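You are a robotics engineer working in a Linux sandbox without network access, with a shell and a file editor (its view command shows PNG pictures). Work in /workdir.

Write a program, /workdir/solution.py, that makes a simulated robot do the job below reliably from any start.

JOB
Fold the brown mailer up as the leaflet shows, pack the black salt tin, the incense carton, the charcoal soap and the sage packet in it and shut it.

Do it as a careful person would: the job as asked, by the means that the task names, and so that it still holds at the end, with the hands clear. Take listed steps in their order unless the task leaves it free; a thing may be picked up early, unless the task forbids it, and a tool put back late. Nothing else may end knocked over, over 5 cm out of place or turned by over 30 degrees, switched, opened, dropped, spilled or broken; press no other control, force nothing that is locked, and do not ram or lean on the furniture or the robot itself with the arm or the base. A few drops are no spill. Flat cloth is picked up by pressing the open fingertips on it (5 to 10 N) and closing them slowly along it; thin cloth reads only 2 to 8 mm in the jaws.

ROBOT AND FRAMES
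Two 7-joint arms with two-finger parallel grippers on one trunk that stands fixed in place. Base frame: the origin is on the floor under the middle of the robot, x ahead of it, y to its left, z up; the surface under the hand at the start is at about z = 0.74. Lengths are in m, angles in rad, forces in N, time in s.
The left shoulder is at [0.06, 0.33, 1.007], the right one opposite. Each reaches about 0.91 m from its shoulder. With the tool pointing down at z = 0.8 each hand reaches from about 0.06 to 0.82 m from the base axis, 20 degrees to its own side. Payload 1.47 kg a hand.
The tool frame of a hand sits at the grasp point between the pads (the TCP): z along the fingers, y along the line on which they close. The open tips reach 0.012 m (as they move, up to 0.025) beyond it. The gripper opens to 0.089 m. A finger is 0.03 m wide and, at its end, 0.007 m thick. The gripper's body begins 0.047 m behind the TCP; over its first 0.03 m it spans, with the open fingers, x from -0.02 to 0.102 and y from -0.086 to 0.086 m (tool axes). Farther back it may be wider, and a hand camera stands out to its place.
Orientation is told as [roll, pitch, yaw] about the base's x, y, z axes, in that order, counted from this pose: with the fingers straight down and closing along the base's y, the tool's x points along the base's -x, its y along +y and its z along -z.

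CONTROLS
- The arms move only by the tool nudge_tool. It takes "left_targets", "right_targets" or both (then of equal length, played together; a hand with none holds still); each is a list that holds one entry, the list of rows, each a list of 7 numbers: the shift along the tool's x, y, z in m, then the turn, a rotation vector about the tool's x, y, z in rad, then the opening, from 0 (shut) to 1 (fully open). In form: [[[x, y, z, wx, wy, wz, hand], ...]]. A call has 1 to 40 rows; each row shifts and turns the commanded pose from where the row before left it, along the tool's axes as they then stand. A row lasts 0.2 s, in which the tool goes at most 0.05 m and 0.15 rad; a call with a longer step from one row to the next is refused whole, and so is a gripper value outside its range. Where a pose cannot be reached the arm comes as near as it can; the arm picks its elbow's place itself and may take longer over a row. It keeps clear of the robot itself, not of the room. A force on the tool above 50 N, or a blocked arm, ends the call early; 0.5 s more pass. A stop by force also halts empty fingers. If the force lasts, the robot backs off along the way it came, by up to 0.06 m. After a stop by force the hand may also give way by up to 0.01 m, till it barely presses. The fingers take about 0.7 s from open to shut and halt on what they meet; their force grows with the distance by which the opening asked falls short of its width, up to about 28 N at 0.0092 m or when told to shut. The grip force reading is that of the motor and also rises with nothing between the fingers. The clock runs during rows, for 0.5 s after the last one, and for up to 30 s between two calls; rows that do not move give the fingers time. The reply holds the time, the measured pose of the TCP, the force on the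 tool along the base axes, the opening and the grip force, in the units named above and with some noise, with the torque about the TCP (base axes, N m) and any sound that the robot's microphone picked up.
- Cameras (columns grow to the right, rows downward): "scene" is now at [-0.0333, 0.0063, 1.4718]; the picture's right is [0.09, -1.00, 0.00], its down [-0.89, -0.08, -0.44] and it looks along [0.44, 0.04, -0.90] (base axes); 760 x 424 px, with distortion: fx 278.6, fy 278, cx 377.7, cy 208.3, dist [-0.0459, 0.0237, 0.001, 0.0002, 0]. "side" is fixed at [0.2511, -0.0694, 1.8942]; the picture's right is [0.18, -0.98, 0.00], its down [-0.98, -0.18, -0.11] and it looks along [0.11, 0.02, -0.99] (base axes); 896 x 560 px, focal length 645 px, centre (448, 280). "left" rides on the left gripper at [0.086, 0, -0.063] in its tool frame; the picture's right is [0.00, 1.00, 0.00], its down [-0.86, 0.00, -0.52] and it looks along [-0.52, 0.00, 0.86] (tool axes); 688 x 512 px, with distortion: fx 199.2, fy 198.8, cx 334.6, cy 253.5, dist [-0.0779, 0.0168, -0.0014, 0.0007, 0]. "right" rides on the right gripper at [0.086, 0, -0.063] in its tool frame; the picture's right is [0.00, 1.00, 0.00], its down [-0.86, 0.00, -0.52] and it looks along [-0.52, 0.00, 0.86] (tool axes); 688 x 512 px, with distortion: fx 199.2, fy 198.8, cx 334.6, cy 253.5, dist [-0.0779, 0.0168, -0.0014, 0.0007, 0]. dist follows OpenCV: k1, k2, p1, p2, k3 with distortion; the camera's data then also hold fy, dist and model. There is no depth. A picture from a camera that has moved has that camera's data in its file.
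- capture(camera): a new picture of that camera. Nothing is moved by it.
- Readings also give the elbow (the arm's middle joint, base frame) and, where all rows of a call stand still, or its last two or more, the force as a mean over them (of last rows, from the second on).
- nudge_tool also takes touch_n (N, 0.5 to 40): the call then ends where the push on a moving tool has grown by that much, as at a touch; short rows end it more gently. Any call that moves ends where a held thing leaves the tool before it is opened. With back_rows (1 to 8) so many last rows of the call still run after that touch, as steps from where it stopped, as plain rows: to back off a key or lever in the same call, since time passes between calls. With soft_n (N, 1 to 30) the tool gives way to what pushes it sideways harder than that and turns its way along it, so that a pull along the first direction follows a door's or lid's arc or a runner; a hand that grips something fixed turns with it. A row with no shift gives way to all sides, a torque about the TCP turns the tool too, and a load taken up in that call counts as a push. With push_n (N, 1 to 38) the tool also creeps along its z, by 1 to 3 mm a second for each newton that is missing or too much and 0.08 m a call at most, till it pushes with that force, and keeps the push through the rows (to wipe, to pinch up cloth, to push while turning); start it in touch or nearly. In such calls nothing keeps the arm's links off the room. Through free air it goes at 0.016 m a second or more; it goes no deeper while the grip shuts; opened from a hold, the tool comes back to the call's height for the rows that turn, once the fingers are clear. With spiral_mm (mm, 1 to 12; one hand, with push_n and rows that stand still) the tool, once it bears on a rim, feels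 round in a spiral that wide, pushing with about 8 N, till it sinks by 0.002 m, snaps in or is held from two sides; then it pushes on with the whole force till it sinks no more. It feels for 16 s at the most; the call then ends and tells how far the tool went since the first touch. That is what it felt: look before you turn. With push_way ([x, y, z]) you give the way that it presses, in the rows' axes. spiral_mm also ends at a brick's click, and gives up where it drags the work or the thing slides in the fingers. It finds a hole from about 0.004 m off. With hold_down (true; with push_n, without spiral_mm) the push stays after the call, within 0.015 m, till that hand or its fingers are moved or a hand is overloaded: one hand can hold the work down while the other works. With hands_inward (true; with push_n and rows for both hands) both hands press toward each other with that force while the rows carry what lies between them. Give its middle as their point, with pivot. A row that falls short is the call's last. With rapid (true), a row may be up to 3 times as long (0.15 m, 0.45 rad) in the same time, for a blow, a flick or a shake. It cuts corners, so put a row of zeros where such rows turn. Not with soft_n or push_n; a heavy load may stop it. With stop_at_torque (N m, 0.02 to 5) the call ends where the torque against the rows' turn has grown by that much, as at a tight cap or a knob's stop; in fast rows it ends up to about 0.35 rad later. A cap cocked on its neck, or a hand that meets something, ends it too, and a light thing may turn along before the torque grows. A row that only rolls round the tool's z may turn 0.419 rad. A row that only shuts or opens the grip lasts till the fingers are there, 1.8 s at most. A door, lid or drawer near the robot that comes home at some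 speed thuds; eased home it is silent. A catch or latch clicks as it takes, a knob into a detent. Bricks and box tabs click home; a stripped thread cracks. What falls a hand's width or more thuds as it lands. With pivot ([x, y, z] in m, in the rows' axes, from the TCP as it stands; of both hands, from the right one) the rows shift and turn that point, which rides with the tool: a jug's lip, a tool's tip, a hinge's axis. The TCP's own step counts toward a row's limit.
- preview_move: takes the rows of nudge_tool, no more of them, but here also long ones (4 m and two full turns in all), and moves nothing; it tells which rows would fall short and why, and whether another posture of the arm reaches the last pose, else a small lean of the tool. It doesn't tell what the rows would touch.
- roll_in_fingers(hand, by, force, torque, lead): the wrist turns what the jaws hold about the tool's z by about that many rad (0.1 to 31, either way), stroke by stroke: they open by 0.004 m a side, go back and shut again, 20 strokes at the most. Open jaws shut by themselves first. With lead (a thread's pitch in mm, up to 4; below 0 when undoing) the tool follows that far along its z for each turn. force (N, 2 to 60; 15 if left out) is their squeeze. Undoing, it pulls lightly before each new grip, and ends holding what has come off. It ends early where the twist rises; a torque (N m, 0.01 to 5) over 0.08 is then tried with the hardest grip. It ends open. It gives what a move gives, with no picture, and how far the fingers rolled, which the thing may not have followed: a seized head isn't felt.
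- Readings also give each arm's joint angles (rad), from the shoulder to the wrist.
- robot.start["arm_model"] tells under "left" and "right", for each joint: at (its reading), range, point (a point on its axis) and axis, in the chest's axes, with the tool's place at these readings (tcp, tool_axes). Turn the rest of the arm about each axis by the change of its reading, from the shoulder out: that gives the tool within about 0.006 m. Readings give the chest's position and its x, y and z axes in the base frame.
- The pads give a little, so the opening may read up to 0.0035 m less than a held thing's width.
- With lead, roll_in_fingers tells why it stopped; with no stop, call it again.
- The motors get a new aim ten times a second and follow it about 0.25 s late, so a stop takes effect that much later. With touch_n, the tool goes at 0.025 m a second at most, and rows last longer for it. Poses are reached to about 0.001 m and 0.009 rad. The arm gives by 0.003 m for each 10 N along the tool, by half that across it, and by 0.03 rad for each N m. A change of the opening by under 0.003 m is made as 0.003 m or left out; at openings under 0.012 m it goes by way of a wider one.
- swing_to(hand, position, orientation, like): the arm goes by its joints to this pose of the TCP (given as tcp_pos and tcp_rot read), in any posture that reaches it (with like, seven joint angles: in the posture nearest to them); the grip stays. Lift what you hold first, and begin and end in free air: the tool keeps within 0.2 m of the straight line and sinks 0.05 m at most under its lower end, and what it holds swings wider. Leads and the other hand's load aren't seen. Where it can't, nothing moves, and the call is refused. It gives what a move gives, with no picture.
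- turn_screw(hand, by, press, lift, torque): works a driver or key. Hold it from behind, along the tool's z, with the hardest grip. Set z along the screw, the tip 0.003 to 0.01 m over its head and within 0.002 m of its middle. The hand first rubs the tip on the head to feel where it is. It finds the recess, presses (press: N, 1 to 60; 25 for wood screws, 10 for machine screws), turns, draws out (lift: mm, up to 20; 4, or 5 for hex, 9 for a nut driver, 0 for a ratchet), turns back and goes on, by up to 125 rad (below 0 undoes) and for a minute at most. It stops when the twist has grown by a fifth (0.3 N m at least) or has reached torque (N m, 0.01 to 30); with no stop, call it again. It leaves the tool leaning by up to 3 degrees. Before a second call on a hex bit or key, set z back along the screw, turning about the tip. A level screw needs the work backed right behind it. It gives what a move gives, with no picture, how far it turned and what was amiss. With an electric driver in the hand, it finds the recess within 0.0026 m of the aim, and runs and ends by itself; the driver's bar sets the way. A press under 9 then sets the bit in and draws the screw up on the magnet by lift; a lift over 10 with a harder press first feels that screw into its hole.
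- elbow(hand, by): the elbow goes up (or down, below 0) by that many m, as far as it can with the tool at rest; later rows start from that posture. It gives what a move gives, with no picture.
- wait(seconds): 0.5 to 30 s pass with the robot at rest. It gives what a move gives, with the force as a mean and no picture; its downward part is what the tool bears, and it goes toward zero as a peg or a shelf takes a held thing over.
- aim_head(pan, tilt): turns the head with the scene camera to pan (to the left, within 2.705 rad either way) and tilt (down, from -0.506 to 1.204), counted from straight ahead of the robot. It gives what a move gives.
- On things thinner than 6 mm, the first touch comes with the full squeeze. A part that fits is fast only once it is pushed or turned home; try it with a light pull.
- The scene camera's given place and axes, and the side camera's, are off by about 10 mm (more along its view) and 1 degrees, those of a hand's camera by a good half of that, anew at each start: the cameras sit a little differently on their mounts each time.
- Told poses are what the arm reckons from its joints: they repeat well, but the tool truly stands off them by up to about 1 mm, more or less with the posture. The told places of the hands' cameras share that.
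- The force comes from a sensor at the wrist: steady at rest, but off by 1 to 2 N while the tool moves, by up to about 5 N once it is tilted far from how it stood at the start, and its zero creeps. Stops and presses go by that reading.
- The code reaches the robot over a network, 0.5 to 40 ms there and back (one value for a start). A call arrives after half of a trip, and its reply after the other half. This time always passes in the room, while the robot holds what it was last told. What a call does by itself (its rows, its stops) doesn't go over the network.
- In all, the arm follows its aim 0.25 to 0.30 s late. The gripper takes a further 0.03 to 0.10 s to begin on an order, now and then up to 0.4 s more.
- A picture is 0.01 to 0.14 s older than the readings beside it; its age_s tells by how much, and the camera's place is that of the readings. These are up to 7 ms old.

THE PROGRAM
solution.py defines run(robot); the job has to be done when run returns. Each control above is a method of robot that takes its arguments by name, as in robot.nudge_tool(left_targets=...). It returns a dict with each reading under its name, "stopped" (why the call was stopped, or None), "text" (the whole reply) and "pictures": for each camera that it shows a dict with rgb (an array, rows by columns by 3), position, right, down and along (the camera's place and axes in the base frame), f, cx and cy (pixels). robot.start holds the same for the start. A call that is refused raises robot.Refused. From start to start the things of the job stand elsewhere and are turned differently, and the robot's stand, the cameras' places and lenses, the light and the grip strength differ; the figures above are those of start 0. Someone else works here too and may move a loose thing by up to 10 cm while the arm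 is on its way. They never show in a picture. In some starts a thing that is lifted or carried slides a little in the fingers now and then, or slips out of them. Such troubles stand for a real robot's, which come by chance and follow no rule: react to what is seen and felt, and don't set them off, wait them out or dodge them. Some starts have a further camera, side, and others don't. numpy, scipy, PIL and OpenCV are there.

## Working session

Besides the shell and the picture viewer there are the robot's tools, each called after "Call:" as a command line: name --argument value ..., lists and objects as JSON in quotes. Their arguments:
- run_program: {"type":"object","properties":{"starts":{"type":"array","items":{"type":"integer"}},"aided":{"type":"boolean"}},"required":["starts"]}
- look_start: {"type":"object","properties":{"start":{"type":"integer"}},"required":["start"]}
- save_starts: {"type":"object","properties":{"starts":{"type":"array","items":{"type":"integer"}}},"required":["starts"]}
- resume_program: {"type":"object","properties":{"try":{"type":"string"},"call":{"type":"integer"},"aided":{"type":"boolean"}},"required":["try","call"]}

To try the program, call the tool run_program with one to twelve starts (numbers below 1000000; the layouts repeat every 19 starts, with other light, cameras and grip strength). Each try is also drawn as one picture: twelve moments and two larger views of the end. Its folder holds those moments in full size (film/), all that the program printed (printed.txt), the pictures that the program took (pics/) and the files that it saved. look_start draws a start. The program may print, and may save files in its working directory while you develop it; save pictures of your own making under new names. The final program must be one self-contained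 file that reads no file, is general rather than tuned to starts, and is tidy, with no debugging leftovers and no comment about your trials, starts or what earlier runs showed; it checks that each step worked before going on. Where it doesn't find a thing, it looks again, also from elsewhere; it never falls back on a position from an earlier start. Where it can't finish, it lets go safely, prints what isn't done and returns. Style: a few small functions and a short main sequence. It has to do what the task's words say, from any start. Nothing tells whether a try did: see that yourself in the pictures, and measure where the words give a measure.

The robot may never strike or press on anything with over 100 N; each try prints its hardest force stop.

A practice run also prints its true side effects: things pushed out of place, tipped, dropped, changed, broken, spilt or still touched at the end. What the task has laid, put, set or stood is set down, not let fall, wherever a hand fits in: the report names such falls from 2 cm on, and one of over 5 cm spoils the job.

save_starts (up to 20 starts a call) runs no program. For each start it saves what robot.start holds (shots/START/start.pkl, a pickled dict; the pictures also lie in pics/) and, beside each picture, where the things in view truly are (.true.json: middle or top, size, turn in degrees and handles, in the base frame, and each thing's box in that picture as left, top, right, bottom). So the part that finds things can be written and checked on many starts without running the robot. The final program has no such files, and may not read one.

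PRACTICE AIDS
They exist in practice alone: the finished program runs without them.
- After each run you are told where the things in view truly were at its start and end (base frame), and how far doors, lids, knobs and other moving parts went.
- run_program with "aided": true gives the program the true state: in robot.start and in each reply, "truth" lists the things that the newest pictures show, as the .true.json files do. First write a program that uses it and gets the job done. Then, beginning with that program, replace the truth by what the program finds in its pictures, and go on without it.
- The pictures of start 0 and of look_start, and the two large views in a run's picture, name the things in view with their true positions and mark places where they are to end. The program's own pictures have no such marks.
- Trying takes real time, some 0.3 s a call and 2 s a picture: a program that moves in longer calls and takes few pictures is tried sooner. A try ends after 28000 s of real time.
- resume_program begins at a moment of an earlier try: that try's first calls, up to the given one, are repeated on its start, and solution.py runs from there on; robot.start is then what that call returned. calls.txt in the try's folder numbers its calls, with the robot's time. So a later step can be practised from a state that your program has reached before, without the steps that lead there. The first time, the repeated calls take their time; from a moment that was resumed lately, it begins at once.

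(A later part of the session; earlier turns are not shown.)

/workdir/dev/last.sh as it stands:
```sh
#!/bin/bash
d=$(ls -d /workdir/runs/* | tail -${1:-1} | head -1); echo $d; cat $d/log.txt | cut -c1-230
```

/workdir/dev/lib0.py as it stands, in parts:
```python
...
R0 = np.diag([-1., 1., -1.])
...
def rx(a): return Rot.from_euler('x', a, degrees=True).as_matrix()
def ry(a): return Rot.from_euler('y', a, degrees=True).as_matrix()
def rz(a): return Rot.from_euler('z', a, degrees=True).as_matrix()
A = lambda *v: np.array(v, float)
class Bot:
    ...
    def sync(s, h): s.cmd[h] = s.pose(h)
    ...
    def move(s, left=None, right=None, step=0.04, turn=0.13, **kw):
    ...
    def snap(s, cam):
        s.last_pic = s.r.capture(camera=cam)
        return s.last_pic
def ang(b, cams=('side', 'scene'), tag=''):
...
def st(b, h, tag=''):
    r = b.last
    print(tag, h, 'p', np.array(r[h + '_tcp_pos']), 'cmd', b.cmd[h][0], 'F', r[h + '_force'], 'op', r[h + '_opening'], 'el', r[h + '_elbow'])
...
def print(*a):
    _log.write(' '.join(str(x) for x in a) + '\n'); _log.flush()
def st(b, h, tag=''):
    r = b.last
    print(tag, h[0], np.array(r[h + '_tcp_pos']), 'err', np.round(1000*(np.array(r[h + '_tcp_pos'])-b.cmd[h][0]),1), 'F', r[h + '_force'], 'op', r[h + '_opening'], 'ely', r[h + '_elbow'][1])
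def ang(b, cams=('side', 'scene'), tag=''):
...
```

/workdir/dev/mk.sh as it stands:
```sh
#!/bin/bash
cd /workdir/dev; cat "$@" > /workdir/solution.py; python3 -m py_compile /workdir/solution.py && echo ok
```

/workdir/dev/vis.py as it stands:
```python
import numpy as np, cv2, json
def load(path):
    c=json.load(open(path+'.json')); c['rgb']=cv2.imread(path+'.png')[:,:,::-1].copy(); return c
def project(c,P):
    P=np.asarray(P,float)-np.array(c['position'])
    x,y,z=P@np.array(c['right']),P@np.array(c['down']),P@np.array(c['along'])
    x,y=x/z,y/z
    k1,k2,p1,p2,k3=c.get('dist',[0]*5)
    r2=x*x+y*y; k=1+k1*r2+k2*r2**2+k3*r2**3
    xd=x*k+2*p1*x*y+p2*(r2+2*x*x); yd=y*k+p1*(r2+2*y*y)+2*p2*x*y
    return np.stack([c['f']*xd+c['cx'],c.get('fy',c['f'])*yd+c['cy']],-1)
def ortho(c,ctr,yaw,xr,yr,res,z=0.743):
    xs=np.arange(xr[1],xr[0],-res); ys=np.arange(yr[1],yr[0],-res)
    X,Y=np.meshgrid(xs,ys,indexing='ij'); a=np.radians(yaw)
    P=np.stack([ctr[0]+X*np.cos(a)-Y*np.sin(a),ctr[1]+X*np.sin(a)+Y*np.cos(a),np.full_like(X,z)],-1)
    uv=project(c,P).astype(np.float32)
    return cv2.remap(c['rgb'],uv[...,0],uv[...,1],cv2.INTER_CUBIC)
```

Call:
run_program --starts '[0]' --aided true

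```text
start 0: the program ran to its end; ended at 69 s after 53 calls; force stops 0; side effects: order box is still touched; picture: runs/010_start0/film.png
truly, at the start (base frame, m): brown mailer middle [0.389, -0.002, 0.741], turned -90.0 degrees; black salt tin middle [0.355, 0.302, 0.749], turned -117.0 degrees; brown mailer inside top [0.393, -0.002, 0.743], turned -90.0 degrees; incense carton middle [0.323, 0.426, 0.749], turned -26.0 degrees; charcoal soap middle [0.357, -0.302, 0.749], turned -95.0 degrees; sage packet middle [0.313, -0.397, 0.749], turned 138.0 degrees; leaflet middle [0.595, -0.393, 0.873], turned -77.0 degrees; brown mailer right lid wing middle [0.563, -0.107, 0.741], turned to 0.0 degrees (shut 90.0, open 0.0); brown mailer right back ear middle [0.475, -0.117, 0.741], turned to 0.0 degrees (shut 90.0, open 0.0); brown mailer right inner wall middle [0.389, -0.196, 0.741], turned to 0.0 degrees (shut 90.0, open 0.0); brown mailer right wall top middle [0.389, -0.162, 0.741], turned to 0.0 degrees (shut 90.0, open 0.0); brown mailer left inner wall middle [0.389, 0.192, 0.741], turned to 0.0 degrees (shut 90.0, open 0.0); brown mailer left wall top middle [0.389, 0.158, 0.741], turned to 0.0 degrees (shut 90.0, open 0.0); brown mailer left outer wall middle [0.389, 0.123, 0.741], turned to -0.0 degrees (shut 90.0, open 0.0); brown mailer right outer wall middle [0.389, -0.127, 0.741], turned to -0.0 degrees (shut 90.0, open 0.0); brown mailer left back ear middle [0.475, 0.113, 0.741], turned to 0.0 degrees (shut 90.0, open 0.0)
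truly, at the end (base frame, m): brown mailer middle [0.393, 0.021, 0.742], turned -91.0 degrees; black salt tin middle [0.355, 0.302, 0.749], turned -117.0 degrees; brown mailer inside top [0.397, 0.021, 0.743], turned -91.0 degrees; incense carton middle [0.323, 0.426, 0.749], turned -26.0 degrees; charcoal soap middle [0.357, -0.302, 0.749], turned -95.0 degrees; sage packet middle [0.313, -0.397, 0.749], turned 138.0 degrees; brown mailer right inner wall middle [0.388, -0.173, 0.744], turned to 0.6 degrees (shut 90.0, open 0.0); brown mailer right wall top middle [0.389, -0.139, 0.742], turned to 0.7 degrees (shut 90.0, open 0.0); brown mailer right outer wall middle [0.39, -0.104, 0.742], turned to 0.8 degrees (shut 90.0, open 0.0); brown mailer front wall middle [0.305, 0.023, 0.742], turned to 0.0 degrees (shut 90.0, open 0.0); brown mailer back wall middle [0.481, 0.019, 0.741], turned to -0.0 degrees (shut 90.0, open 0.0); brown mailer left outer wall middle [0.396, 0.146, 0.742], turned to 0.0 degrees (shut 90.0, open 0.0); brown mailer right back ear middle [0.477, -0.096, 0.742], turned to 0.0 degrees (shut 90.0, open 0.0); brown mailer right front ear middle [0.303, -0.092, 0.742], turned to 0.0 degrees (shut 90.0, open 0.0); brown mailer left front ear middle [0.309, 0.138, 0.742], turned to 0.0 degrees (shut 90.0, open 0.0); brown mailer left back ear middle [0.482, 0.134, 0.742], turned to 0.0 degrees (shut 90.0, open 0.0)
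truly, parts that move: brown mailer right lid wing turns from 90 (shut) to 0 (open) degrees: 0 at the start, 0 to 0 on the way, 0 at the end; brown mailer right back ear turns from 90 (shut) to 0 (open) degrees: 0 at the start, 0 to 0 on the way, 0 at the end; brown mailer right inner wall turns from 90 (shut) to 0 (open) degrees: 0 at the start, 0 to 0.6 on the way, 0.6 at the end; brown mailer right wall top turns from 90 (shut) to 0 (open) degrees: 0 at the start, 0 to 0.7 on the way, 0.7 at the end; brown mailer left inner wall turns from 90 (shut) to 0 (open) degrees: 0 at the start, 0 to 0 on the way, -0 at the end; brown mailer left wall top turns from 90 (shut) to 0 (open) degrees: 0 at the start, 0 to 0 on the way, -0 at the end; brown mailer left outer wall turns from 90 (shut) to 0 (open) degrees: -0 at the start, -0 to -0 on the way, 0 at the end; brown mailer right outer wall turns from 90 (shut) to 0 (open) degrees: -0 at the start, -0 to 0.8 on the way, 0.8 at the end
```

```bash
/workdir/dev/last.sh | grep -v "^STOP stopped in row . (right hand): the force"
```

```text
/workdir/runs/010_start0
 r [ 0.3892 -0.2005  0.8499] err [ 0.2 -0.5 -0.1] F [0.4, 0.0, -0.6] op 0.0888 ely -0.483
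[0.189, 0.3571, 1.2739] [2.56, -0.361, -1.965, 2.574, 0.22, 0.199, -2.819] , tilt: [0.093, 1.112]
[0.0752, -0.381, 1.2999] [-2.026, 0.264, 2.388, 2.615, -0.269, 0.74, -2.562] , tilt: [0.093, 1.112]
STOP stopped in row 2 (left hand): the force on the tool changed by as much
 l [0.3895 0.0384 0.7669] err [0. 0. 0.] F [0.4, 0.7, 2.0] op 0.0 ely 0.355
 l [0.3894 0.0384 0.7656] err [-0.1  0.   6.7] F [-5.2, 3.1, 20.2] op 0.0 ely 0.3551
before M [0.389, -0.002, 0.741] -90.0 0 
 r [ 0.3888 -0.1629  0.7745] err [ 0.  26.2 -0.8] F [0.1, -0.1, -0.2] op 0.0888 ely -0.2749
(0, 4, 0.002) M [0.389, -0.002, 0.741] -90.0 0 
before M [0.389, -0.002, 0.741] -90.0 0 
 r [ 0.3891 -0.1686  0.7753] err [-0.1 20.3 -0.3] F [0.2, -0.1, -0.5] op 0.0888 ely -0.29
(4, 4, 0.002) M [0.389, 0.0, 0.741] -90.0 0 riw=0.5 row=0.7 rwt=0.7
before M [0.389, 0.0, 0.742] -90.0 0 riw=0.5 row=0.6 rwt=0.7
 r [ 0.389  -0.1634  0.7899] err [ 0.  25.3 41.8] F [0.2, -0.1, -0.3] op 0.0888 ely -0.3071
(8, 4, 0.002) M [0.389, 0.0, 0.741] -90.0 0 riw=0.5 row=0.6 rwt=0.7
before M [0.39, 0.0, 0.741] -90.0 0 riw=0.5 row=0.6 rwt=0.7
 r [ 0.3885 -0.1687  0.7819] err [-0.5 21.1 -0.3] F [-0.1, -0.2, -0.3] op 0.0888 ely -0.429
(12, 4, 0.002) M [0.39, 0.003, 0.742] -90.0 0 riw=0.5 row=0.7 rwt=0.7
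before M [0.39, 0.003, 0.742] -90.0 0 riw=0.5 row=0.7 rwt=0.7
 r [ 0.3899 -0.1674  0.7869] err [ 0.8 21.8 -0.2] F [-0.1, -0.4, -0.2] op 0.0888 ely -0.4561
(18, 4, 0.002) M [0.391, 0.008, 0.742] -91.0 0 riw=0.6 row=0.7 rwt=0.7
before M [0.391, 0.007, 0.742] -91.0 0 riw=0.6 row=0.7 rwt=0.7
 r [ 0.3888 -0.1654  0.7794] err [ 0.5 15.7  0.1] F [-0.2, 0.1, 0.0] op 0.0888 ely -0.401
(8, 4, 0.005) M [0.391, 0.01, 0.742] -91.0 0 riw=0.6 row=0.7 rwt=0.7
before M [0.391, 0.009, 0.742] -91.0 0 riw=0.6 row=0.7 rwt=0.7
 r [ 0.3887 -0.1673  0.7787] err [ 0.2 12.4 -0.3] F [0.2, -0.1, -0.3] op 0.0888 ely -0.3912
(8, 2, 0.002) M [0.391, 0.009, 0.742] -91.0 0 riw=0.6 row=0.7 rwt=0.7
before M [0.391, 0.009, 0.742] -91.0 0 riw=0.6 row=0.7 rwt=0.7
 r [ 0.3893 -0.138   0.7789] err [ 0.1 41.7 -0.1] F [0.1, 0.1, -0.2] op 0.0888 ely -0.3681
(8, 7, 0.002) M [0.393, 0.021, 0.742] -91.0 0 riw=0.6 row=0.8 rwt=0.7
```

```bash
cd /workdir/dev; cat > e2.py <<'E'
def edge(th):
    a = np.radians(np.cumsum([th.get('brown mailer right ' + n, {}).get('now', np.nan) for n in ('outer wall', 'wall top', 'inner wall')]))
    return 1000 * (A(.0632, .0068, .062) @ np.sin(a))
def run(robot):
    b = Bot(robot)
    C = A(.389, -.002, 0)
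    RL = rx(-25) @ R0   # tips lean toward -y, body toward +y
    tipL = C + A(0, .03, .743)
    corner = A(0, -.0444, .012)
    P = lambda y, z, R: A(.389, y, z) - R @ corner
    b.move(left=[(tipL - RL[:,2]*.025 + A(0,0,.03), RL, 0)], right=[(A(.389,-.2,.85), R0, 1)]); st(b,'right')
    for h in ('left','right'):
        b.last = robot.elbow(hand=h, by=.1)
    b.move(left=[(b.cmd['left'][0]-A(0,0,.04),)], touch_n=4); st(b,'left')
    b.move(left=[(b.cmd['left'][0]-A(0,0,.008),)]); st(b,'left')
    for tilt, F in ((2.5,3), (5,3), (8,3), (12,3), (16,3), (8,6)):
        th = ang(b, ('right',), 'before')
        y0 = th['brown mailer']['centre'][1]
        RR = rx(tilt) @ R0
        b.move(right=[(P(y0-.231,.77,RR), RR, 1), (P(y0-.231,.75,RR), RR, 1)])
        b.move(right=[(b.cmd['right'][0]-A(0,0,.04),)], touch_n=3)
        way = list(RR.T @ A(0,1,0))
        b.move(right=[(None,)]*8, push_n=F, push_way=way); b.sync('right')
        z0 = b.cmd['right'][0][2]
        print(tilt, F, b.cmd['right'][0] + RR @ corner, b.last['right_force'])
        for k in range(6):
            b.move(right=[(b.cmd['right'][0]+A(0,0,.005),)], step=.0025, push_n=F, push_way=way); b.sync('right')
            th = {t['name']: t for t in b.snap('right')['truth']}
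            e = edge(th); h = 1000*(b.cmd['right'][0][2]-z0)
            print('   t %.1f lift %.1f edge %.1f' % (b.last['time'], h, e), b.last['right_force'], b.last['right_tcp_pos'][1], th['brown mailer']['centre'][1])
            if e < h - 5: break
        b.move(right=[(P(y0-.24,.775,RR), RR, 1), (P(y0-.215,.775,RR), RR, 1), (P(y0-.215,.744,RR), RR, 1), (P(y0-.215,.78,RR), RR, 1)])
E
./mk.sh lib0.py e2.py
```

```text
ok
```

Call:
run_program --starts '[0]' --aided true

```text
start 0: the program ran to its end; ended at 69 s after 73 calls; force stops 0; side effects: order box is still touched; picture: runs/011_start0/film.png
truly, at the start (base frame, m): brown mailer middle [0.389, -0.002, 0.741], turned -90.0 degrees; black salt tin middle [0.355, 0.302, 0.749], turned -117.0 degrees; brown mailer inside top [0.393, -0.002, 0.743], turned -90.0 degrees; incense carton middle [0.323, 0.426, 0.749], turned -26.0 degrees; charcoal soap middle [0.357, -0.302, 0.749], turned -95.0 degrees; sage packet middle [0.313, -0.397, 0.749], turned 138.0 degrees; leaflet middle [0.595, -0.393, 0.873], turned -77.0 degrees; brown mailer right lid wing middle [0.563, -0.107, 0.741], turned to 0.0 degrees (shut 90.0, open 0.0); brown mailer right back ear middle [0.475, -0.117, 0.741], turned to 0.0 degrees (shut 90.0, open 0.0); brown mailer right inner wall middle [0.389, -0.196, 0.741], turned to 0.0 degrees (shut 90.0, open 0.0); brown mailer right wall top middle [0.389, -0.162, 0.741], turned to 0.0 degrees (shut 90.0, open 0.0); brown mailer left inner wall middle [0.389, 0.192, 0.741], turned to 0.0 degrees (shut 90.0, open 0.0); brown mailer left wall top middle [0.389, 0.158, 0.741], turned to 0.0 degrees (shut 90.0, open 0.0); brown mailer left outer wall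 middle [0.389, 0.123, 0.741], turned to -0.0 degrees (shut 90.0, open 0.0); brown mailer right outer wall middle [0.389, -0.127, 0.741], turned to -0.0 degrees (shut 90.0, open 0.0); brown mailer left back ear middle [0.475, 0.113, 0.741], turned to 0.0 degrees (shut 90.0, open 0.0)
truly, at the end (base frame, m): brown mailer middle [0.393, 0.029, 0.742], turned -91.0 degrees; black salt tin middle [0.355, 0.302, 0.749], turned -117.0 degrees; brown mailer inside top [0.397, 0.028, 0.743], turned -91.0 degrees; incense carton middle [0.323, 0.426, 0.749], turned -26.0 degrees; charcoal soap middle [0.357, -0.302, 0.749], turned -95.0 degrees; sage packet middle [0.313, -0.397, 0.749], turned 138.0 degrees; brown mailer right inner wall middle [0.389, -0.166, 0.743], turned to 0.3 degrees (shut 90.0, open 0.0); brown mailer right wall top middle [0.389, -0.131, 0.742], turned to 0.2 degrees (shut 90.0, open 0.0); brown mailer right outer wall middle [0.39, -0.096, 0.742], turned to 0.7 degrees (shut 90.0, open 0.0); brown mailer front wall middle [0.305, 0.031, 0.742], turned to 0.0 degrees (shut 90.0, open 0.0); brown mailer back wall middle [0.481, 0.027, 0.741], turned to -0.0 degrees (shut 90.0, open 0.0); brown mailer left outer wall middle [0.396, 0.154, 0.742], turned to 0.0 degrees (shut 90.0, open 0.0); brown mailer right back ear middle [0.477, -0.088, 0.742], turned to 0.0 degrees (shut 90.0, open 0.0); brown mailer right front ear middle [0.304, -0.084, 0.742], turned to 0.0 degrees (shut 90.0, open 0.0); brown mailer left front ear middle [0.309, 0.145, 0.742], turned to 0.2 degrees (shut 90.0, open 0.0); brown mailer left back ear middle [0.482, 0.142, 0.742], turned to 0.2 degrees (shut 90.0, open 0.0)
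truly, parts that move: brown mailer right lid wing turns from 90 (shut) to 0 (open) degrees: 0 at the start, 0 to 0 on the way, 0 at the end; brown mailer right back ear turns from 90 (shut) to 0 (open) degrees: 0 at the start, 0 to 0 on the way, 0 at the end; brown mailer right inner wall turns from 90 (shut) to 0 (open) degrees: 0 at the start, 0 to 4.7 on the way, 0.3 at the end; brown mailer right wall top turns from 90 (shut) to 0 (open) degrees: 0 at the start, 0 to 5.3 on the way, 0.2 at the end; brown mailer left inner wall turns from 90 (shut) to 0 (open) degrees: 0 at the start, 0 to 0 on the way, -0 at the end; brown mailer left wall top turns from 90 (shut) to 0 (open) degrees: 0 at the start, 0 to 0 on the way, -0 at the end; brown mailer left outer wall turns from 90 (shut) to 0 (open) degrees: -0 at the start, -0 to 0.2 on the way, 0 at the end; brown mailer right outer wall turns from 90 (shut) to 0 (open) degrees: -0 at the start, -0 to 9.2 on the way, 0.7 at the end
```

```bash
/workdir/dev/last.sh | grep -v "^STOP stopped in row . (right hand): the force"
```

```text
/workdir/runs/011_start0
 r [ 0.3892 -0.2005  0.8499] err [ 0.2 -0.5 -0.1] F [0.4, 0.0, -0.6] op 0.0888 ely -0.483
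STOP stopped in row 2 (left hand): the force on the tool changed by as much
 l [0.3895 0.0384 0.7669] err [0. 0. 0.] F [0.4, 0.7, 2.0] op 0.0 ely 0.355
 l [0.3894 0.0384 0.7656] err [-0.1  0.   6.7] F [-5.2, 3.1, 20.2] op 0.0 ely 0.3551
before M [0.389, -0.002, 0.741] -90.0 0 
2.5 3 [ 0.3892 -0.2255  0.7404] [0.5, -3.8, 0.9]
   t 14.5 lift 4.6 edge 4.5 [0.2, -1.9, -0.4] -0.1809 -0.001
   t 15.7 lift 9.9 edge 9.6 [0.3, -3.0, -0.2] -0.1804 -0.001
   t 16.9 lift 15.3 edge 15.2 [0.6, -1.0, -0.4] -0.1799 -0.001
   t 18.1 lift 20.2 edge 20.3 [0.3, -2.2, -0.3] -0.1791 -0.001
   t 19.3 lift 25.9 edge 1.1 [0.4, -0.2, -0.3] -0.1778 -0.001
before M [0.389, -0.001, 0.741] -90.0 0 riw=0.6 rwt=0.4
5 3 [ 0.3891 -0.2244  0.7404] [0.5, -1.8, -0.1]
   t 26.7 lift 4.6 edge 5.4 [0.3, -0.6, -0.3] -0.1797 0.001
   t 27.9 lift 10.0 edge 3.7 [0.1, -0.4, 0.1] -0.1779 0.002
before M [0.39, 0.002, 0.741] -90.0 0 riw=1.1 row=0.4 rwt=1.2
8 3 [ 0.3889 -0.2191  0.7516] [0.0, -0.2, -0.2]
   t 34.8 lift 5.0 edge 3.6 [-0.1, -0.5, -0.2] -0.1738 0.002
   t 35.9 lift 10.5 edge 3.6 [0.3, -0.1, -0.5] -0.1704 0.002
before M [0.39, 0.002, 0.741] -90.0 0 riw=1.1 row=0.4 rwt=1.2
12 3 [ 0.3887 -0.2201  0.7413] [0.2, -0.8, -0.4]
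   t 44.4 lift 5.0 edge 3.9 [0.2, -0.4, -0.3] -0.1773 0.005
   t 45.6 lift 9.1 edge 3.9 [0.1, -0.5, -0.5] -0.174 0.005
before M [0.391, 0.005, 0.742] -91.0 0 riw=1.1 row=0.5 rwt=1.1
16 3 [ 0.389  -0.2195  0.742 ] [-0.1, 0.0, 0.1]
   t 52.6 lift 4.4 edge 8.3 [0.0, -0.2, -0.2] -0.1765 0.007
   t 53.8 lift 9.5 edge 13.7 [0.2, -0.7, -0.3] -0.1742 0.01
   t 55.0 lift 14.1 edge 17.6 [0.1, -0.8, -0.5] -0.1721 0.011
   t 56.2 lift 19.4 edge 22.6 [-0.5, -0.1, -0.5] -0.17 0.012
   t 57.4 lift 24.9 edge 27.7 [-0.2, -0.1, -0.7] -0.1679 0.014
   t 58.6 lift 29.4 edge 32.2 [-0.3, -0.8, -0.5] -0.1653 0.015
before M [0.392, 0.015, 0.742] -91.0 0 riw=0.3 rwt=0.3
8 6 [ 0.3893 -0.1999  0.7408] [0.0, -0.3, 0.0]
   t 65.8 lift 4.6 edge 2.2 [0.0, -0.2, -0.2] -0.1515 0.029
   t 67.0 lift 10.0 edge 2.2 [0.1, 0.0, -0.1] -0.1437 0.029
```

```bash
cd /workdir/dev; cat > e2.py <<'E'
def run(robot):
    b = Bot(robot)
    C = A(.389, -.002, 0)
    RL = rx(-25) @ R0   # tips lean toward -y, body toward +y
    tipL = C + A(0, .03, .743)
    corner = A(0, -.0444, .012)
    P = lambda y, z, R: A(.389, y, z) - R @ corner
    b.move(left=[(tipL - RL[:,2]*.025 + A(0,0,.01), RL, 0)], right=[(A(.389,-.2,.85), R0, 1)]); st(b,'right')
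    for h in ('left','right'):
        b.last = robot.elbow(hand=h, by=.1)
    b.move(left=[(None,)]*8, push_n=20, push_way=list(RL.T@A(0,0,-1)), hold_down=True); st(b,'left'); print(b.last['text'].split('head pan')[1])
    y0 = -.002
    RR = rx(3) @ R0
    b.move(right=[(P(y0-.229,.77,RR), RR, 1), (P(y0-.229,.75,RR), RR, 1)]); st(b,'left')
    b.move(right=[(b.cmd['right'][0]-A(0,0,.04),)], touch_n=3); st(b,'left'); st(b,'right')
    c0 = b.cmd['right'][0] + RR @ corner
    b.move(right=[(P(y0-.222,c0[2],RR),)]*2); st(b,'left'); st(b,'right')
    ang(b, ('right',))
    def tip(t):
        a = np.radians([t, 2*t, 3*t]); l = A(.0632, .0068, .062)
        return y0 - .0932 - l @ np.cos(a) + .003*np.cos(a[2]), c0[2] + l @ np.sin(a) - .003*np.sin(a[2])
    for t in (2, 4, 7, 10, 14, 18, 24, 30):
        b.move(right=[(P(*tip(t), RR),)], step=.005); st(b,'right')
        ang(b, ('right',), t)
    st(b,'left')
    b.move(right=[(b.cmd['right'][0]+A(0,.03,-.01),)], step=.005); st(b,'right'); ang(b, ('right',))
    b.move(right=[(b.cmd['right'][0]+A(0,-.09,0),)], step=.01); st(b,'right'); ang(b, ('right','side'))
    robot.wait(seconds=20); ang(b, ('right','side'))
E
./mk.sh lib0.py e2.py
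```

```text
ok
```

Call:
run_program --starts '[0]' --aided true

```text
start 0: the program ran to its end; ended at 47 s after 32 calls; force stops 0; side effects: order box is still touched; picture: runs/012_start0/film.png
truly, at the start (base frame, m): brown mailer middle [0.389, -0.002, 0.741], turned -90.0 degrees; black salt tin middle [0.355, 0.302, 0.749], turned -117.0 degrees; brown mailer inside top [0.393, -0.002, 0.743], turned -90.0 degrees; incense carton middle [0.323, 0.426, 0.749], turned -26.0 degrees; charcoal soap middle [0.357, -0.302, 0.749], turned -95.0 degrees; sage packet middle [0.313, -0.397, 0.749], turned 138.0 degrees; leaflet middle [0.595, -0.393, 0.873], turned -77.0 degrees; brown mailer right lid wing middle [0.563, -0.107, 0.741], turned to 0.0 degrees (shut 90.0, open 0.0); brown mailer right back ear middle [0.475, -0.117, 0.741], turned to 0.0 degrees (shut 90.0, open 0.0); brown mailer right inner wall middle [0.389, -0.196, 0.741], turned to 0.0 degrees (shut 90.0, open 0.0); brown mailer right wall top middle [0.389, -0.162, 0.741], turned to 0.0 degrees (shut 90.0, open 0.0); brown mailer left inner wall middle [0.389, 0.192, 0.741], turned to 0.0 degrees (shut 90.0, open 0.0); brown mailer left wall top middle [0.389, 0.158, 0.741], turned to 0.0 degrees (shut 90.0, open 0.0); brown mailer left outer wall middle [0.389, 0.123, 0.741], turned to -0.0 degrees (shut 90.0, open 0.0); brown mailer right outer wall middle [0.389, -0.127, 0.741], turned to -0.0 degrees (shut 90.0, open 0.0); brown mailer left back ear middle [0.475, 0.113, 0.741], turned to 0.0 degrees (shut 90.0, open 0.0)
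truly, at the end (base frame, m): brown mailer middle [0.389, -0.002, 0.741], turned -90.0 degrees; black salt tin middle [0.355, 0.302, 0.749], turned -117.0 degrees; brown mailer inside top [0.393, -0.002, 0.743], turned -90.0 degrees; incense carton middle [0.323, 0.426, 0.749], turned -26.0 degrees; charcoal soap middle [0.357, -0.302, 0.749], turned -95.0 degrees; sage packet middle [0.313, -0.397, 0.749], turned 138.0 degrees; brown mailer left outer wall middle [0.389, 0.123, 0.742], turned to 0.0 degrees (shut 90.0, open 0.0); brown mailer right wall top middle [0.389, -0.162, 0.742], turned to 1.8 degrees (shut 90.0, open 0.0); brown mailer back wall middle [0.478, -0.002, 0.742], turned to 0.0 degrees (shut 90.0, open 0.0); brown mailer front wall middle [0.302, -0.002, 0.742], turned to 0.0 degrees (shut 90.0, open 0.0); brown mailer right inner wall middle [0.389, -0.196, 0.743], turned to -1.6 degrees (shut 90.0, open 0.0); brown mailer right outer wall middle [0.389, -0.127, 0.742], turned to 0.4 degrees (shut 90.0, open 0.0); brown mailer left back ear middle [0.476, 0.113, 0.742], turned to 0.0 degrees (shut 90.0, open 0.0); brown mailer left front ear middle [0.303, 0.113, 0.742], turned to 0.0 degrees (shut 90.0, open 0.0); brown mailer left wall top middle [0.389, 0.158, 0.742], turned to -0.0 degrees (shut 90.0, open 0.0); brown mailer right front ear middle [0.303, -0.117, 0.742], turned to 0.0 degrees (shut 90.0, open 0.0)
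truly, parts that move: brown mailer right lid wing turns from 90 (shut) to 0 (open) degrees: 0 at the start, 0 to 0 on the way, 0 at the end; brown mailer right back ear turns from 90 (shut) to 0 (open) degrees: 0 at the start, 0 to 0 on the way, 0 at the end; brown mailer right inner wall turns from 90 (shut) to 0 (open) degrees: 0 at the start, -1.6 to 13.3 on the way, -1.6 at the end; brown mailer right wall top turns from 90 (shut) to 0 (open) degrees: 0 at the start, 0 to 14.2 on the way, 1.8 at the end; brown mailer left inner wall turns from 90 (shut) to 0 (open) degrees: 0 at the start, 0 to 0 on the way, -0 at the end; brown mailer left wall top turns from 90 (shut) to 0 (open) degrees: 0 at the start, 0 to 0 on the way, -0 at the end; brown mailer left outer wall turns from 90 (shut) to 0 (open) degrees: -0 at the start, -0 to -0 on the way, 0 at the end; brown mailer right outer wall turns from 90 (shut) to 0 (open) degrees: -0 at the start, -0 to 13.5 on the way, 0.4 at the end
```

```bash
/workdir/dev/last.sh | grep -v "^STOP stopped in row . (right hand): the force"
```

```text
/workdir/runs/012_start0
 r [ 0.3892 -0.2006  0.8498] err [ 0.2 -0.6 -0.2] F [0.3, -0.3, -0.3] op 0.0888 ely -0.485
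 l [0.3895 0.0384 0.7657] err [  0.5  -0.2 -10. ] F [-5.3, 5.2, 19.2] op 0.0 ely 0.349
, tilt: [0.093, 1.112]
 l [0.3895 0.0384 0.7657] err [  0.5  -0.2 -10. ] F [-5.2, 4.6, 19.0] op 0.0 ely 0.349
 l [0.3895 0.0384 0.7657] err [  0.5  -0.2 -10. ] F [-5.1, 5.4, 19.4] op 0.0 ely 0.349
 r [ 0.3899 -0.1871  0.7548] err [0. 0. 0.] F [0.5, 0.1, 1.1] op 0.0888 ely -0.2691
 l [0.3895 0.0384 0.7657] err [  0.5  -0.2 -10. ] F [-5.1, 5.1, 19.0] op 0.0 ely 0.349
 r [ 0.3875 -0.182   0.7548] err [-1.5 -1.7  0. ] F [-0.7, -3.1, 1.0] op 0.0888 ely -0.2679
 M [0.389, -0.002, 0.741] -90.0 0 
 r [ 0.3879 -0.1816  0.7625] err [-1.1 -1.5 -1.1] F [-0.7, -2.1, -0.6] op 0.0888 ely -0.277
2 M [0.389, -0.002, 0.741] -90.0 0 riw=1 row=2.3 rwt=1.2
 r [ 0.3879 -0.1804  0.7726] err [-1.1 -1.4  0.2] F [1.0, -3.2, -0.2] op 0.0888 ely -0.2889
4 M [0.389, -0.002, 0.741] -90.0 0 riw=3.6 row=4.1 rwt=3.9
 r [ 0.3882 -0.1776  0.7851] err [-0.8 -1.7 -0.2] F [0.7, -2.4, -0.5] op 0.0888 ely -0.3039
7 M [0.389, -0.002, 0.741] -90.0 0 riw=5.6 row=7.6 rwt=6.1
 r [ 0.3881 -0.1723  0.7976] err [-0.9 -1.1 -0. ] F [0.2, -2.7, -0.2] op 0.0888 ely -0.3171
10 M [0.389, -0.002, 0.741] -90.0 0 riw=9.9 row=9.4 rwt=10.5
 r [ 0.388  -0.1642  0.8126] err [-1.  -1.5 -0.2] F [0.8, -3.3, 0.3] op 0.0888 ely -0.3302
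14 M [0.389, -0.002, 0.741] -90.0 0 riw=13.3 row=13.5 rwt=14.2
 r [ 0.3876 -0.152   0.8256] err [-1.4 -0.2 -0.5] F [0.2, -0.3, -0.3] op 0.0888 ely -0.337
18 M [0.389, -0.002, 0.741] -90.0 0 riw=-1.6 row=0.4 rwt=1.8
 r [ 0.388  -0.1325  0.8412] err [-1.  -0.5 -0.5] F [0.2, 0.0, 0.0] op 0.0888 ely -0.3392
24 M [0.389, -0.002, 0.741] -90.0 0 riw=-1.6 row=0.4 rwt=1.8
 r [ 0.3881 -0.1102  0.8508] err [-0.9 -0.6 -0.5] F [0.1, 0.0, -0.4] op 0.0888 ely -0.3311
30 M [0.389, -0.002, 0.741] -90.0 0 riw=-1.6 row=0.4 rwt=1.8
 l [0.3899 0.0383 0.7657] err [  0.9  -0.3 -10. ] F [-4.5, 4.8, 18.6] op 0.0 ely 0.349
 r [ 0.3881 -0.0799  0.842 ] err [-0.9 -0.3  0.7] F [0.3, -0.3, -0.3] op 0.0888 ely -0.3008
 M [0.389, -0.002, 0.741] -90.0 0 row=0.4 rwt=1.8
 r [ 0.3879 -0.1707  0.8406] err [-1.1 -1.1 -0.7] F [0.1, 0.2, 0.0] op 0.0888 ely -0.3629
 M [0.389, -0.002, 0.741] -90.0 0 riw=-1.6 row=0.4 rwt=1.8
 M [0.389, -0.002, 0.741] -90.0 0 riw=-1.6 row=0.4 rwt=1.8
```

```bash
cd /workdir/dev; cat > e2.py <<'E'
def run(robot):
    b = Bot(robot)
    C = A(.389, -.002, 0)
    RL = rx(-25) @ R0   # tips lean toward -y, body toward +y
    tipL = C + A(0, .07, .743)
    corner = A(0, -.0444, .012)
    P = lambda y, z, R: A(.389, y, z) - R @ corner
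    b.move(left=[(tipL - RL[:,2]*.025 + A(0,0,.01), RL, 0)], right=[(A(.389,-.2,.85), R0, 1)]); st(b,'right')
    for h in ('left','right'):
        b.last = robot.elbow(hand=h, by=.1)
    b.move(left=[(None,)]*8, push_n=20, push_way=list(RL.T@A(0,0,-1)), hold_down=True); st(b,'left')
    y0 = -.002
    RR = rx(3) @ R0
    b.move(right=[(P(y0-.229,.77,RR), RR, 1), (P(y0-.229,.75,RR), RR, 1)]); st(b,'left')
    b.move(right=[(b.cmd['right'][0]-A(0,0,.04),)], touch_n=3); st(b,'left'); st(b,'right')
    c0 = b.cmd['right'][0] + RR @ corner; z0 = c0[2]
    b.move(right=[(P(y0-.222,z0,RR),)]*2 + [(P(y0-.2215,z0+.012,RR),), (P(y0-.222,z0+.006,RR),), (P(y0-.229,z0+.005,RR),), (P(y0-.229,z0,RR),)], step=.005); st(b,'right')
    ang(b, ('right',))
    def tip(t):
        a = np.radians([t, 2*t, 3*t]); l = A(.0632, .0068, .062)
        return y0 - .0932 - l @ np.cos(a) + .002, z0 + l @ np.sin(a) - .003*np.sin(a[2])
    for t in (0, 4, 10, 18, 24, 30):
        b.move(right=[(P(*tip(t), RR),)], step=.005); st(b,'right')
        ang(b, ('right',), t)
    # push the outer wall up with the pad
    for t in (60, 90, 120, 140):
        a = np.radians(t)
        b.move(right=[(P(y0-.0932-.05*np.cos(a)-.002, .7415+.05*np.sin(a), RR),)], step=.01); st(b,'right'); ang(b, ('right','side'), t)
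        p = b.cmd['right'][0]
        b.move(right=[(P(y0-.16,.80,RR),), (P(y0-.22,.77,RR),)], step=.01); ang(b, ('right','side'), 'free')
        b.move(right=[(P(y0-.22,.75,RR),), (P(y0-.15,.765,RR),)], step=.01)
    robot.wait(seconds=20); ang(b, ('right','side'))
E
./mk.sh lib0.py e2.py
```

```text
ok
```

Call:
run_program --starts '[0]' --aided true

```text
start 0: the program ran to its end; ended at 78 s after 51 calls; force stops 0; side effects: order box is still touched; order box right inner is still touched; picture: runs/013_start0/film.png
truly, at the start (base frame, m): brown mailer middle [0.389, -0.002, 0.741], turned -90.0 degrees; black salt tin middle [0.355, 0.302, 0.749], turned -117.0 degrees; brown mailer inside top [0.393, -0.002, 0.743], turned -90.0 degrees; incense carton middle [0.323, 0.426, 0.749], turned -26.0 degrees; charcoal soap middle [0.357, -0.302, 0.749], turned -95.0 degrees; sage packet middle [0.313, -0.397, 0.749], turned 138.0 degrees; leaflet middle [0.595, -0.393, 0.873], turned -77.0 degrees; brown mailer right lid wing middle [0.563, -0.107, 0.741], turned to 0.0 degrees (shut 90.0, open 0.0); brown mailer right back ear middle [0.475, -0.117, 0.741], turned to 0.0 degrees (shut 90.0, open 0.0); brown mailer right inner wall middle [0.389, -0.196, 0.741], turned to 0.0 degrees (shut 90.0, open 0.0); brown mailer right wall top middle [0.389, -0.162, 0.741], turned to 0.0 degrees (shut 90.0, open 0.0); brown mailer left inner wall middle [0.389, 0.192, 0.741], turned to 0.0 degrees (shut 90.0, open 0.0); brown mailer left wall top middle [0.389, 0.158, 0.741], turned to 0.0 degrees (shut 90.0, open 0.0); brown mailer left outer wall middle [0.389, 0.123, 0.741], turned to -0.0 degrees (shut 90.0, open 0.0); brown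 mailer right outer wall middle [0.389, -0.127, 0.741], turned to -0.0 degrees (shut 90.0, open 0.0); brown mailer left back ear middle [0.475, 0.113, 0.741], turned to 0.0 degrees (shut 90.0, open 0.0)
truly, at the end (base frame, m): brown mailer middle [0.39, -0.002, 0.741], turned -90.0 degrees; black salt tin middle [0.355, 0.302, 0.749], turned -117.0 degrees; brown mailer inside top [0.394, -0.002, 0.743], turned -90.0 degrees; incense carton middle [0.323, 0.426, 0.749], turned -26.0 degrees; charcoal soap middle [0.357, -0.302, 0.749], turned -95.0 degrees; sage packet middle [0.313, -0.397, 0.749], turned 138.0 degrees; brown mailer right inner wall middle [0.39, -0.142, 0.787], turned to 0.9 degrees (shut 90.0, open 0.0); brown mailer right outer wall middle [0.39, -0.127, 0.747], turned to 9.9 degrees (shut 90.0, open 0.0); brown mailer left outer wall middle [0.39, 0.123, 0.742], turned to 0.0 degrees (shut 90.0, open 0.0); brown mailer right wall top middle [0.39, -0.156, 0.756], turned to 103.3 degrees (shut 90.0, open 0.0); brown mailer left wall top middle [0.39, 0.157, 0.742], turned to -0.0 degrees (shut 90.0, open 0.0); brown mailer right front ear middle [0.303, -0.117, 0.742], turned to 0.0 degrees (shut 90.0, open 0.0); brown mailer right back ear middle [0.476, -0.118, 0.742], turned to 0.0 degrees (shut 90.0, open 0.0); brown mailer left back ear middle [0.477, 0.112, 0.742], turned to 0.0 degrees (shut 90.0, open 0.0); brown mailer left front ear middle [0.303, 0.113, 0.742], turned to 0.0 degrees (shut 90.0, open 0.0); brown mailer left inner wall middle [0.39, 0.192, 0.742], turned to -0.0 degrees (shut 90.0, open 0.0)
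truly, parts that move: brown mailer right lid wing turns from 90 (shut) to 0 (open) degrees: 0 at the start, 0 to 0 on the way, 0 at the end; brown mailer right back ear turns from 90 (shut) to 0 (open) degrees: 0 at the start, 0 to 0 on the way, 0 at the end; brown mailer right inner wall turns from 90 (shut) to 0 (open) degrees: 0 at the start, -1.3 to 14.5 on the way, 0.9 at the end; brown mailer right wall top turns from 90 (shut) to 0 (open) degrees: 0 at the start, 0 to 128.8 on the way, 103.3 at the end; brown mailer left inner wall turns from 90 (shut) to 0 (open) degrees: 0 at the start, 0 to 0 on the way, -0 at the end; brown mailer left wall top turns from 90 (shut) to 0 (open) degrees: 0 at the start, 0 to 0 on the way, -0 at the end; brown mailer left outer wall turns from 90 (shut) to 0 (open) degrees: -0 at the start, -0 to -0 on the way, 0 at the end; brown mailer right outer wall turns from 90 (shut) to 0 (open) degrees: -0 at the start, -0 to 28.9 on the way, 9.9 at the end
```

```bash
/workdir/dev/last.sh | grep -v "^STOP stopped in row . (right hand): the force"
```

```text
/workdir/runs/013_start0
 r [ 0.389  -0.2004  0.8502] err [ 0.  -0.4  0.2] F [0.3, -0.4, -0.3] op 0.0888 ely -0.483
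 l [0.3895 0.0785 0.7654] err [  0.5  -0.1 -10.3] F [-6.3, 4.7, 20.6] op 0.0 ely 0.371
 l [0.3895 0.0784 0.7654] err [  0.5  -0.2 -10.3] F [-6.0, 4.2, 20.4] op 0.0 ely 0.371
 l [0.3895 0.0784 0.7654] err [  0.5  -0.2 -10.3] F [-6.3, 5.1, 21.0] op 0.0 ely 0.371
 r [ 0.3895 -0.1871  0.7548] err [0. 0. 0.] F [0.0, 0.6, 1.5] op 0.0888 ely -0.2679
 r [ 0.3888 -0.1881  0.7548] err [-0.2 -0.8  0. ] F [0.3, 0.4, 0.7] op 0.0888 ely -0.268
 M [0.389, -0.002, 0.741] -90.0 0 riw=1.3 row=0.8 rwt=1.2
 r [ 0.3884 -0.1821  0.755 ] err [-0.6 -0.6  0.2] F [-0.6, -1.2, -0.1] op 0.0888 ely -0.265
0 M [0.389, -0.002, 0.741] -90.0 0 riw=1.3 row=0.7 rwt=1.2
 r [ 0.3882 -0.1809  0.7725] err [-0.8 -1.   0.1] F [1.3, -1.3, -0.7] op 0.0888 ely -0.288
4 M [0.389, -0.002, 0.741] -90.0 0 riw=2.7 row=5.9 rwt=3.1
 r [ 0.3882 -0.173   0.7971] err [-0.8 -1.2 -0.5] F [-0.3, -3.7, 0.1] op 0.0888 ely -0.317
10 M [0.389, -0.002, 0.741] -90.0 0 riw=9.6 row=10.5 rwt=10.3
 r [ 0.3883 -0.152   0.8261] err [-0.7 -0.5  0. ] F [0.8, -1.5, 0.4] op 0.0888 ely -0.3379
18 M [0.389, -0.002, 0.741] -90.0 0 riw=14.4 row=17.3 rwt=24.1
 r [ 0.3885 -0.1309  0.8417] err [-0.5  0.   0. ] F [0.3, -1.8, -0.2] op 0.0888 ely -0.339
24 M [0.389, -0.002, 0.741] -90.0 0 riw=13.5 row=22.8 rwt=37.9
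 r [ 0.3882 -0.1069  0.8512] err [-0.8  0.7 -0.1] F [1.1, -1.2, -0.1] op 0.0888 ely -0.33
30 M [0.389, -0.002, 0.741] -90.0 0 riw=13.2 row=28.9 rwt=50.2
 r [ 0.3883 -0.0786  0.7984] err [-0.7 -0.1 -0.7] F [-0.2, -0.7, 1.1] op 0.0888 ely -0.26
60 M [0.389, -0.002, 0.741] -90.0 0 riw=10.5 row=3.3 rwt=120.6
free M [0.389, -0.002, 0.741] -90.0 0 riw=1.4 row=9.6 rwt=59.9
 r [ 0.3876 -0.0541  0.8049] err [-1.4 -0.6 -0.9] F [-0.3, -1.0, 0.2] op 0.0888 ely -0.2468
90 M [0.389, -0.002, 0.741] -90.0 0 riw=7.4 row=18.3 rwt=128.8
free M [0.389, -0.002, 0.741] -90.0 0 riw=1.5 row=7.3 rwt=68.3
 r [ 0.3879 -0.0284  0.7978] err [-1.1  0.1 -1.3] F [-0.2, -0.1, -0.3] op 0.0888 ely -0.218
120 M [0.389, -0.002, 0.741] -90.0 0 riw=0.8 row=10.1
free M [0.39, -0.002, 0.741] -90.0 0 riw=-1.3 row=6.7 rwt=55
 r [ 0.3882 -0.0167  0.7869] err [-0.8 -1.5 -1. ] F [-0.2, -2.3, 0.3] op 0.0888 ely -0.1969
140 M [0.39, -0.002, 0.741] -90.0 0 row=9.9
free M [0.39, -0.002, 0.741] -90.0 0 riw=-1.2 row=6.6 rwt=55.8
 M [0.39, -0.002, 0.741] -90.0 0 riw=0.9 row=9.9 rwt=103.3
```

```bash
cd /workdir
cd dev; cat > e4.py <<'E'
def run(robot):
    b = Bot(robot); data = []
    def go(**k):
        q0 = {h: b.last[h+'_joint angles'] for h in k}; c0 = {h: b.cmd[h] for h in k}
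        b.move(**k)
        for h in k:
            data.append(dict(h=h, q0=q0[h], q1=b.last[h+'_joint angles'], p0=list(c0[h][0]), R0=c0[h][1].tolist(), p1=list(b.cmd[h][0]), R1=b.cmd[h][1].tolist(), el=b.last[h+'_elbow'], stop=b.last['stopped']))
    go(left=[(A(.42,.2,1.0), R0, 0)], right=[(A(.42,-.2,1.0), R0, 0)])
    for h in ('left','right'): b.last = robot.elbow(hand=h, by=.1)
    rng = np.random.default_rng(0)
    for i in range(30):
        k = {}
        for h, s in (('left', 1), ('right', -1)):
            k[h] = [(A(.40, s*.17, .9) + rng.uniform(-1,1,3)*A(.06,.05,.05), rx(-s*rng.uniform(0,20)) @ ry(rng.uniform(-15,15)) @ rz(s*rng.uniform(0,30)) @ R0)]
        go(**k)
        if i % 5 == 4:
            go(left=[(None,)]*10, right=[(None,)]*10)
            for h in ('left','right'): b.last = robot.elbow(hand=h, by=.1)
    json.dump(data, open('ik.json','w'))
E
./mk.sh lib0.py e4.py
```

```text
ok
```

Call:
run_program --starts '[17]'

```text
start 17: the program ran to its end; ended at 72 s after 51 calls; force stops 0; side effects: none; picture: runs/014_start17/film.png
truly, at the start (base frame, m): brown mailer middle [0.406, 0.063, 0.741], turned -88.0 degrees; black salt tin middle [0.416, 0.458, 0.749], turned -166.0 degrees; brown mailer inside top [0.41, 0.063, 0.743], turned -88.0 degrees; incense carton middle [0.625, 0.282, 0.749], turned 154.0 degrees; charcoal soap middle [0.382, -0.248, 0.749], turned 115.0 degrees; sage packet middle [0.485, -0.287, 0.749], turned 1.0 degrees; brown mailer left wall top middle [0.4, 0.223, 0.741], turned to 0.0 degrees (shut 90.0, open 0.0); brown mailer left outer wall middle [0.401, 0.188, 0.741], turned to -0.0 degrees (shut 90.0, open 0.0); brown mailer left inner wall middle [0.399, 0.257, 0.741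], turned to 0.0 degrees (shut 90.0, open 0.0); brown mailer left back ear middle [0.488, 0.182, 0.741], turned to 0.0 degrees (shut 90.0, open 0.0); brown mailer left front ear middle [0.315, 0.175, 0.741], turned to -0.0 degrees (shut 90.0, open 0.0); brown mailer right wall top middle [0.413, -0.096, 0.741], turned to 0.0 degrees (shut 90.0, open 0.0); brown mailer right inner wall middle [0.414, -0.131, 0.741], turned to 0.0 degrees (shut 90.0, open 0.0); brown mailer right outer wall middle [0.411, -0.062, 0.741], turned to -0.0 degrees (shut 90.0, open 0.0); brown mailer right front ear middle [0.324, -0.055, 0.741], turned to -0.0 degrees (shut 90.0, open 0.0); brown mailer right back ear middle [0.497, -0.048, 0.741], turned to 0.0 degrees (shut 90.0, open 0.0)
truly, at the end (base frame, m): brown mailer middle [0.406, 0.063, 0.741], turned -88.0 degrees; black salt tin middle [0.416, 0.458, 0.749], turned -166.0 degrees; brown mailer inside top [0.41, 0.063, 0.743], turned -88.0 degrees; incense carton middle [0.625, 0.282, 0.749], turned 154.0 degrees; charcoal soap middle [0.382, -0.248, 0.749], turned 115.0 degrees; sage packet middle [0.485, -0.287, 0.749], turned 1.0 degrees; brown mailer right inner wall middle [0.414, -0.131, 0.741], turned to 0.0 degrees (shut 90.0, open 0.0); brown mailer left wall top middle [0.4, 0.223, 0.741], turned to 0.0 degrees (shut 90.0, open 0.0); brown mailer left outer wall middle [0.401, 0.188, 0.741], turned to -0.0 degrees (shut 90.0, open 0.0); brown mailer left inner wall middle [0.399, 0.257, 0.741], turned to 0.0 degrees (shut 90.0, open 0.0); brown mailer right wall top middle [0.413, -0.096, 0.741], turned to 0.0 degrees (shut 90.0, open 0.0); brown mailer left front ear middle [0.315, 0.175, 0.741], turned to -0.0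 degrees (shut 90.0, open 0.0); brown mailer right front ear middle [0.324, -0.055, 0.741], turned to -0.0 degrees (shut 90.0, open 0.0); brown mailer right outer wall middle [0.411, -0.062, 0.741], turned to -0.0 degrees (shut 90.0, open 0.0); brown mailer left back ear middle [0.488, 0.182, 0.741], turned to 0.0 degrees (shut 90.0, open 0.0); brown mailer front wall middle [0.319, 0.06, 0.741], turned to 0.0 degrees (shut 90.0, open 0.0)
truly, parts that move: brown mailer left wall top turns from 90 (shut) to 0 (open) degrees: 0 at the start, 0 to 0 on the way, 0 at the end; brown mailer left outer wall turns from 90 (shut) to 0 (open) degrees: -0 at the start, -0 to -0 on the way, -0 at the end; brown mailer left inner wall turns from 90 (shut) to 0 (open) degrees: 0 at the start, 0 to 0 on the way, 0 at the end; brown mailer left back ear turns from 90 (shut) to 0 (open) degrees: 0 at the start, 0 to 0 on the way, 0 at the end; brown mailer left front ear turns from 90 (shut) to 0 (open) degrees: -0 at the start, -0 to -0 on the way, -0 at the end; brown mailer right wall top turns from 90 (shut) to 0 (open) degrees: 0 at the start, 0 to 0 on the way, 0 at the end; brown mailer right inner wall turns from 90 (shut) to 0 (open) degrees: 0 at the start, 0 to 0 on the way, 0 at the end; brown mailer right outer wall turns from 90 (shut) to 0 (open) degrees: -0 at the start, -0 to -0 on the way, -0 at the end
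```

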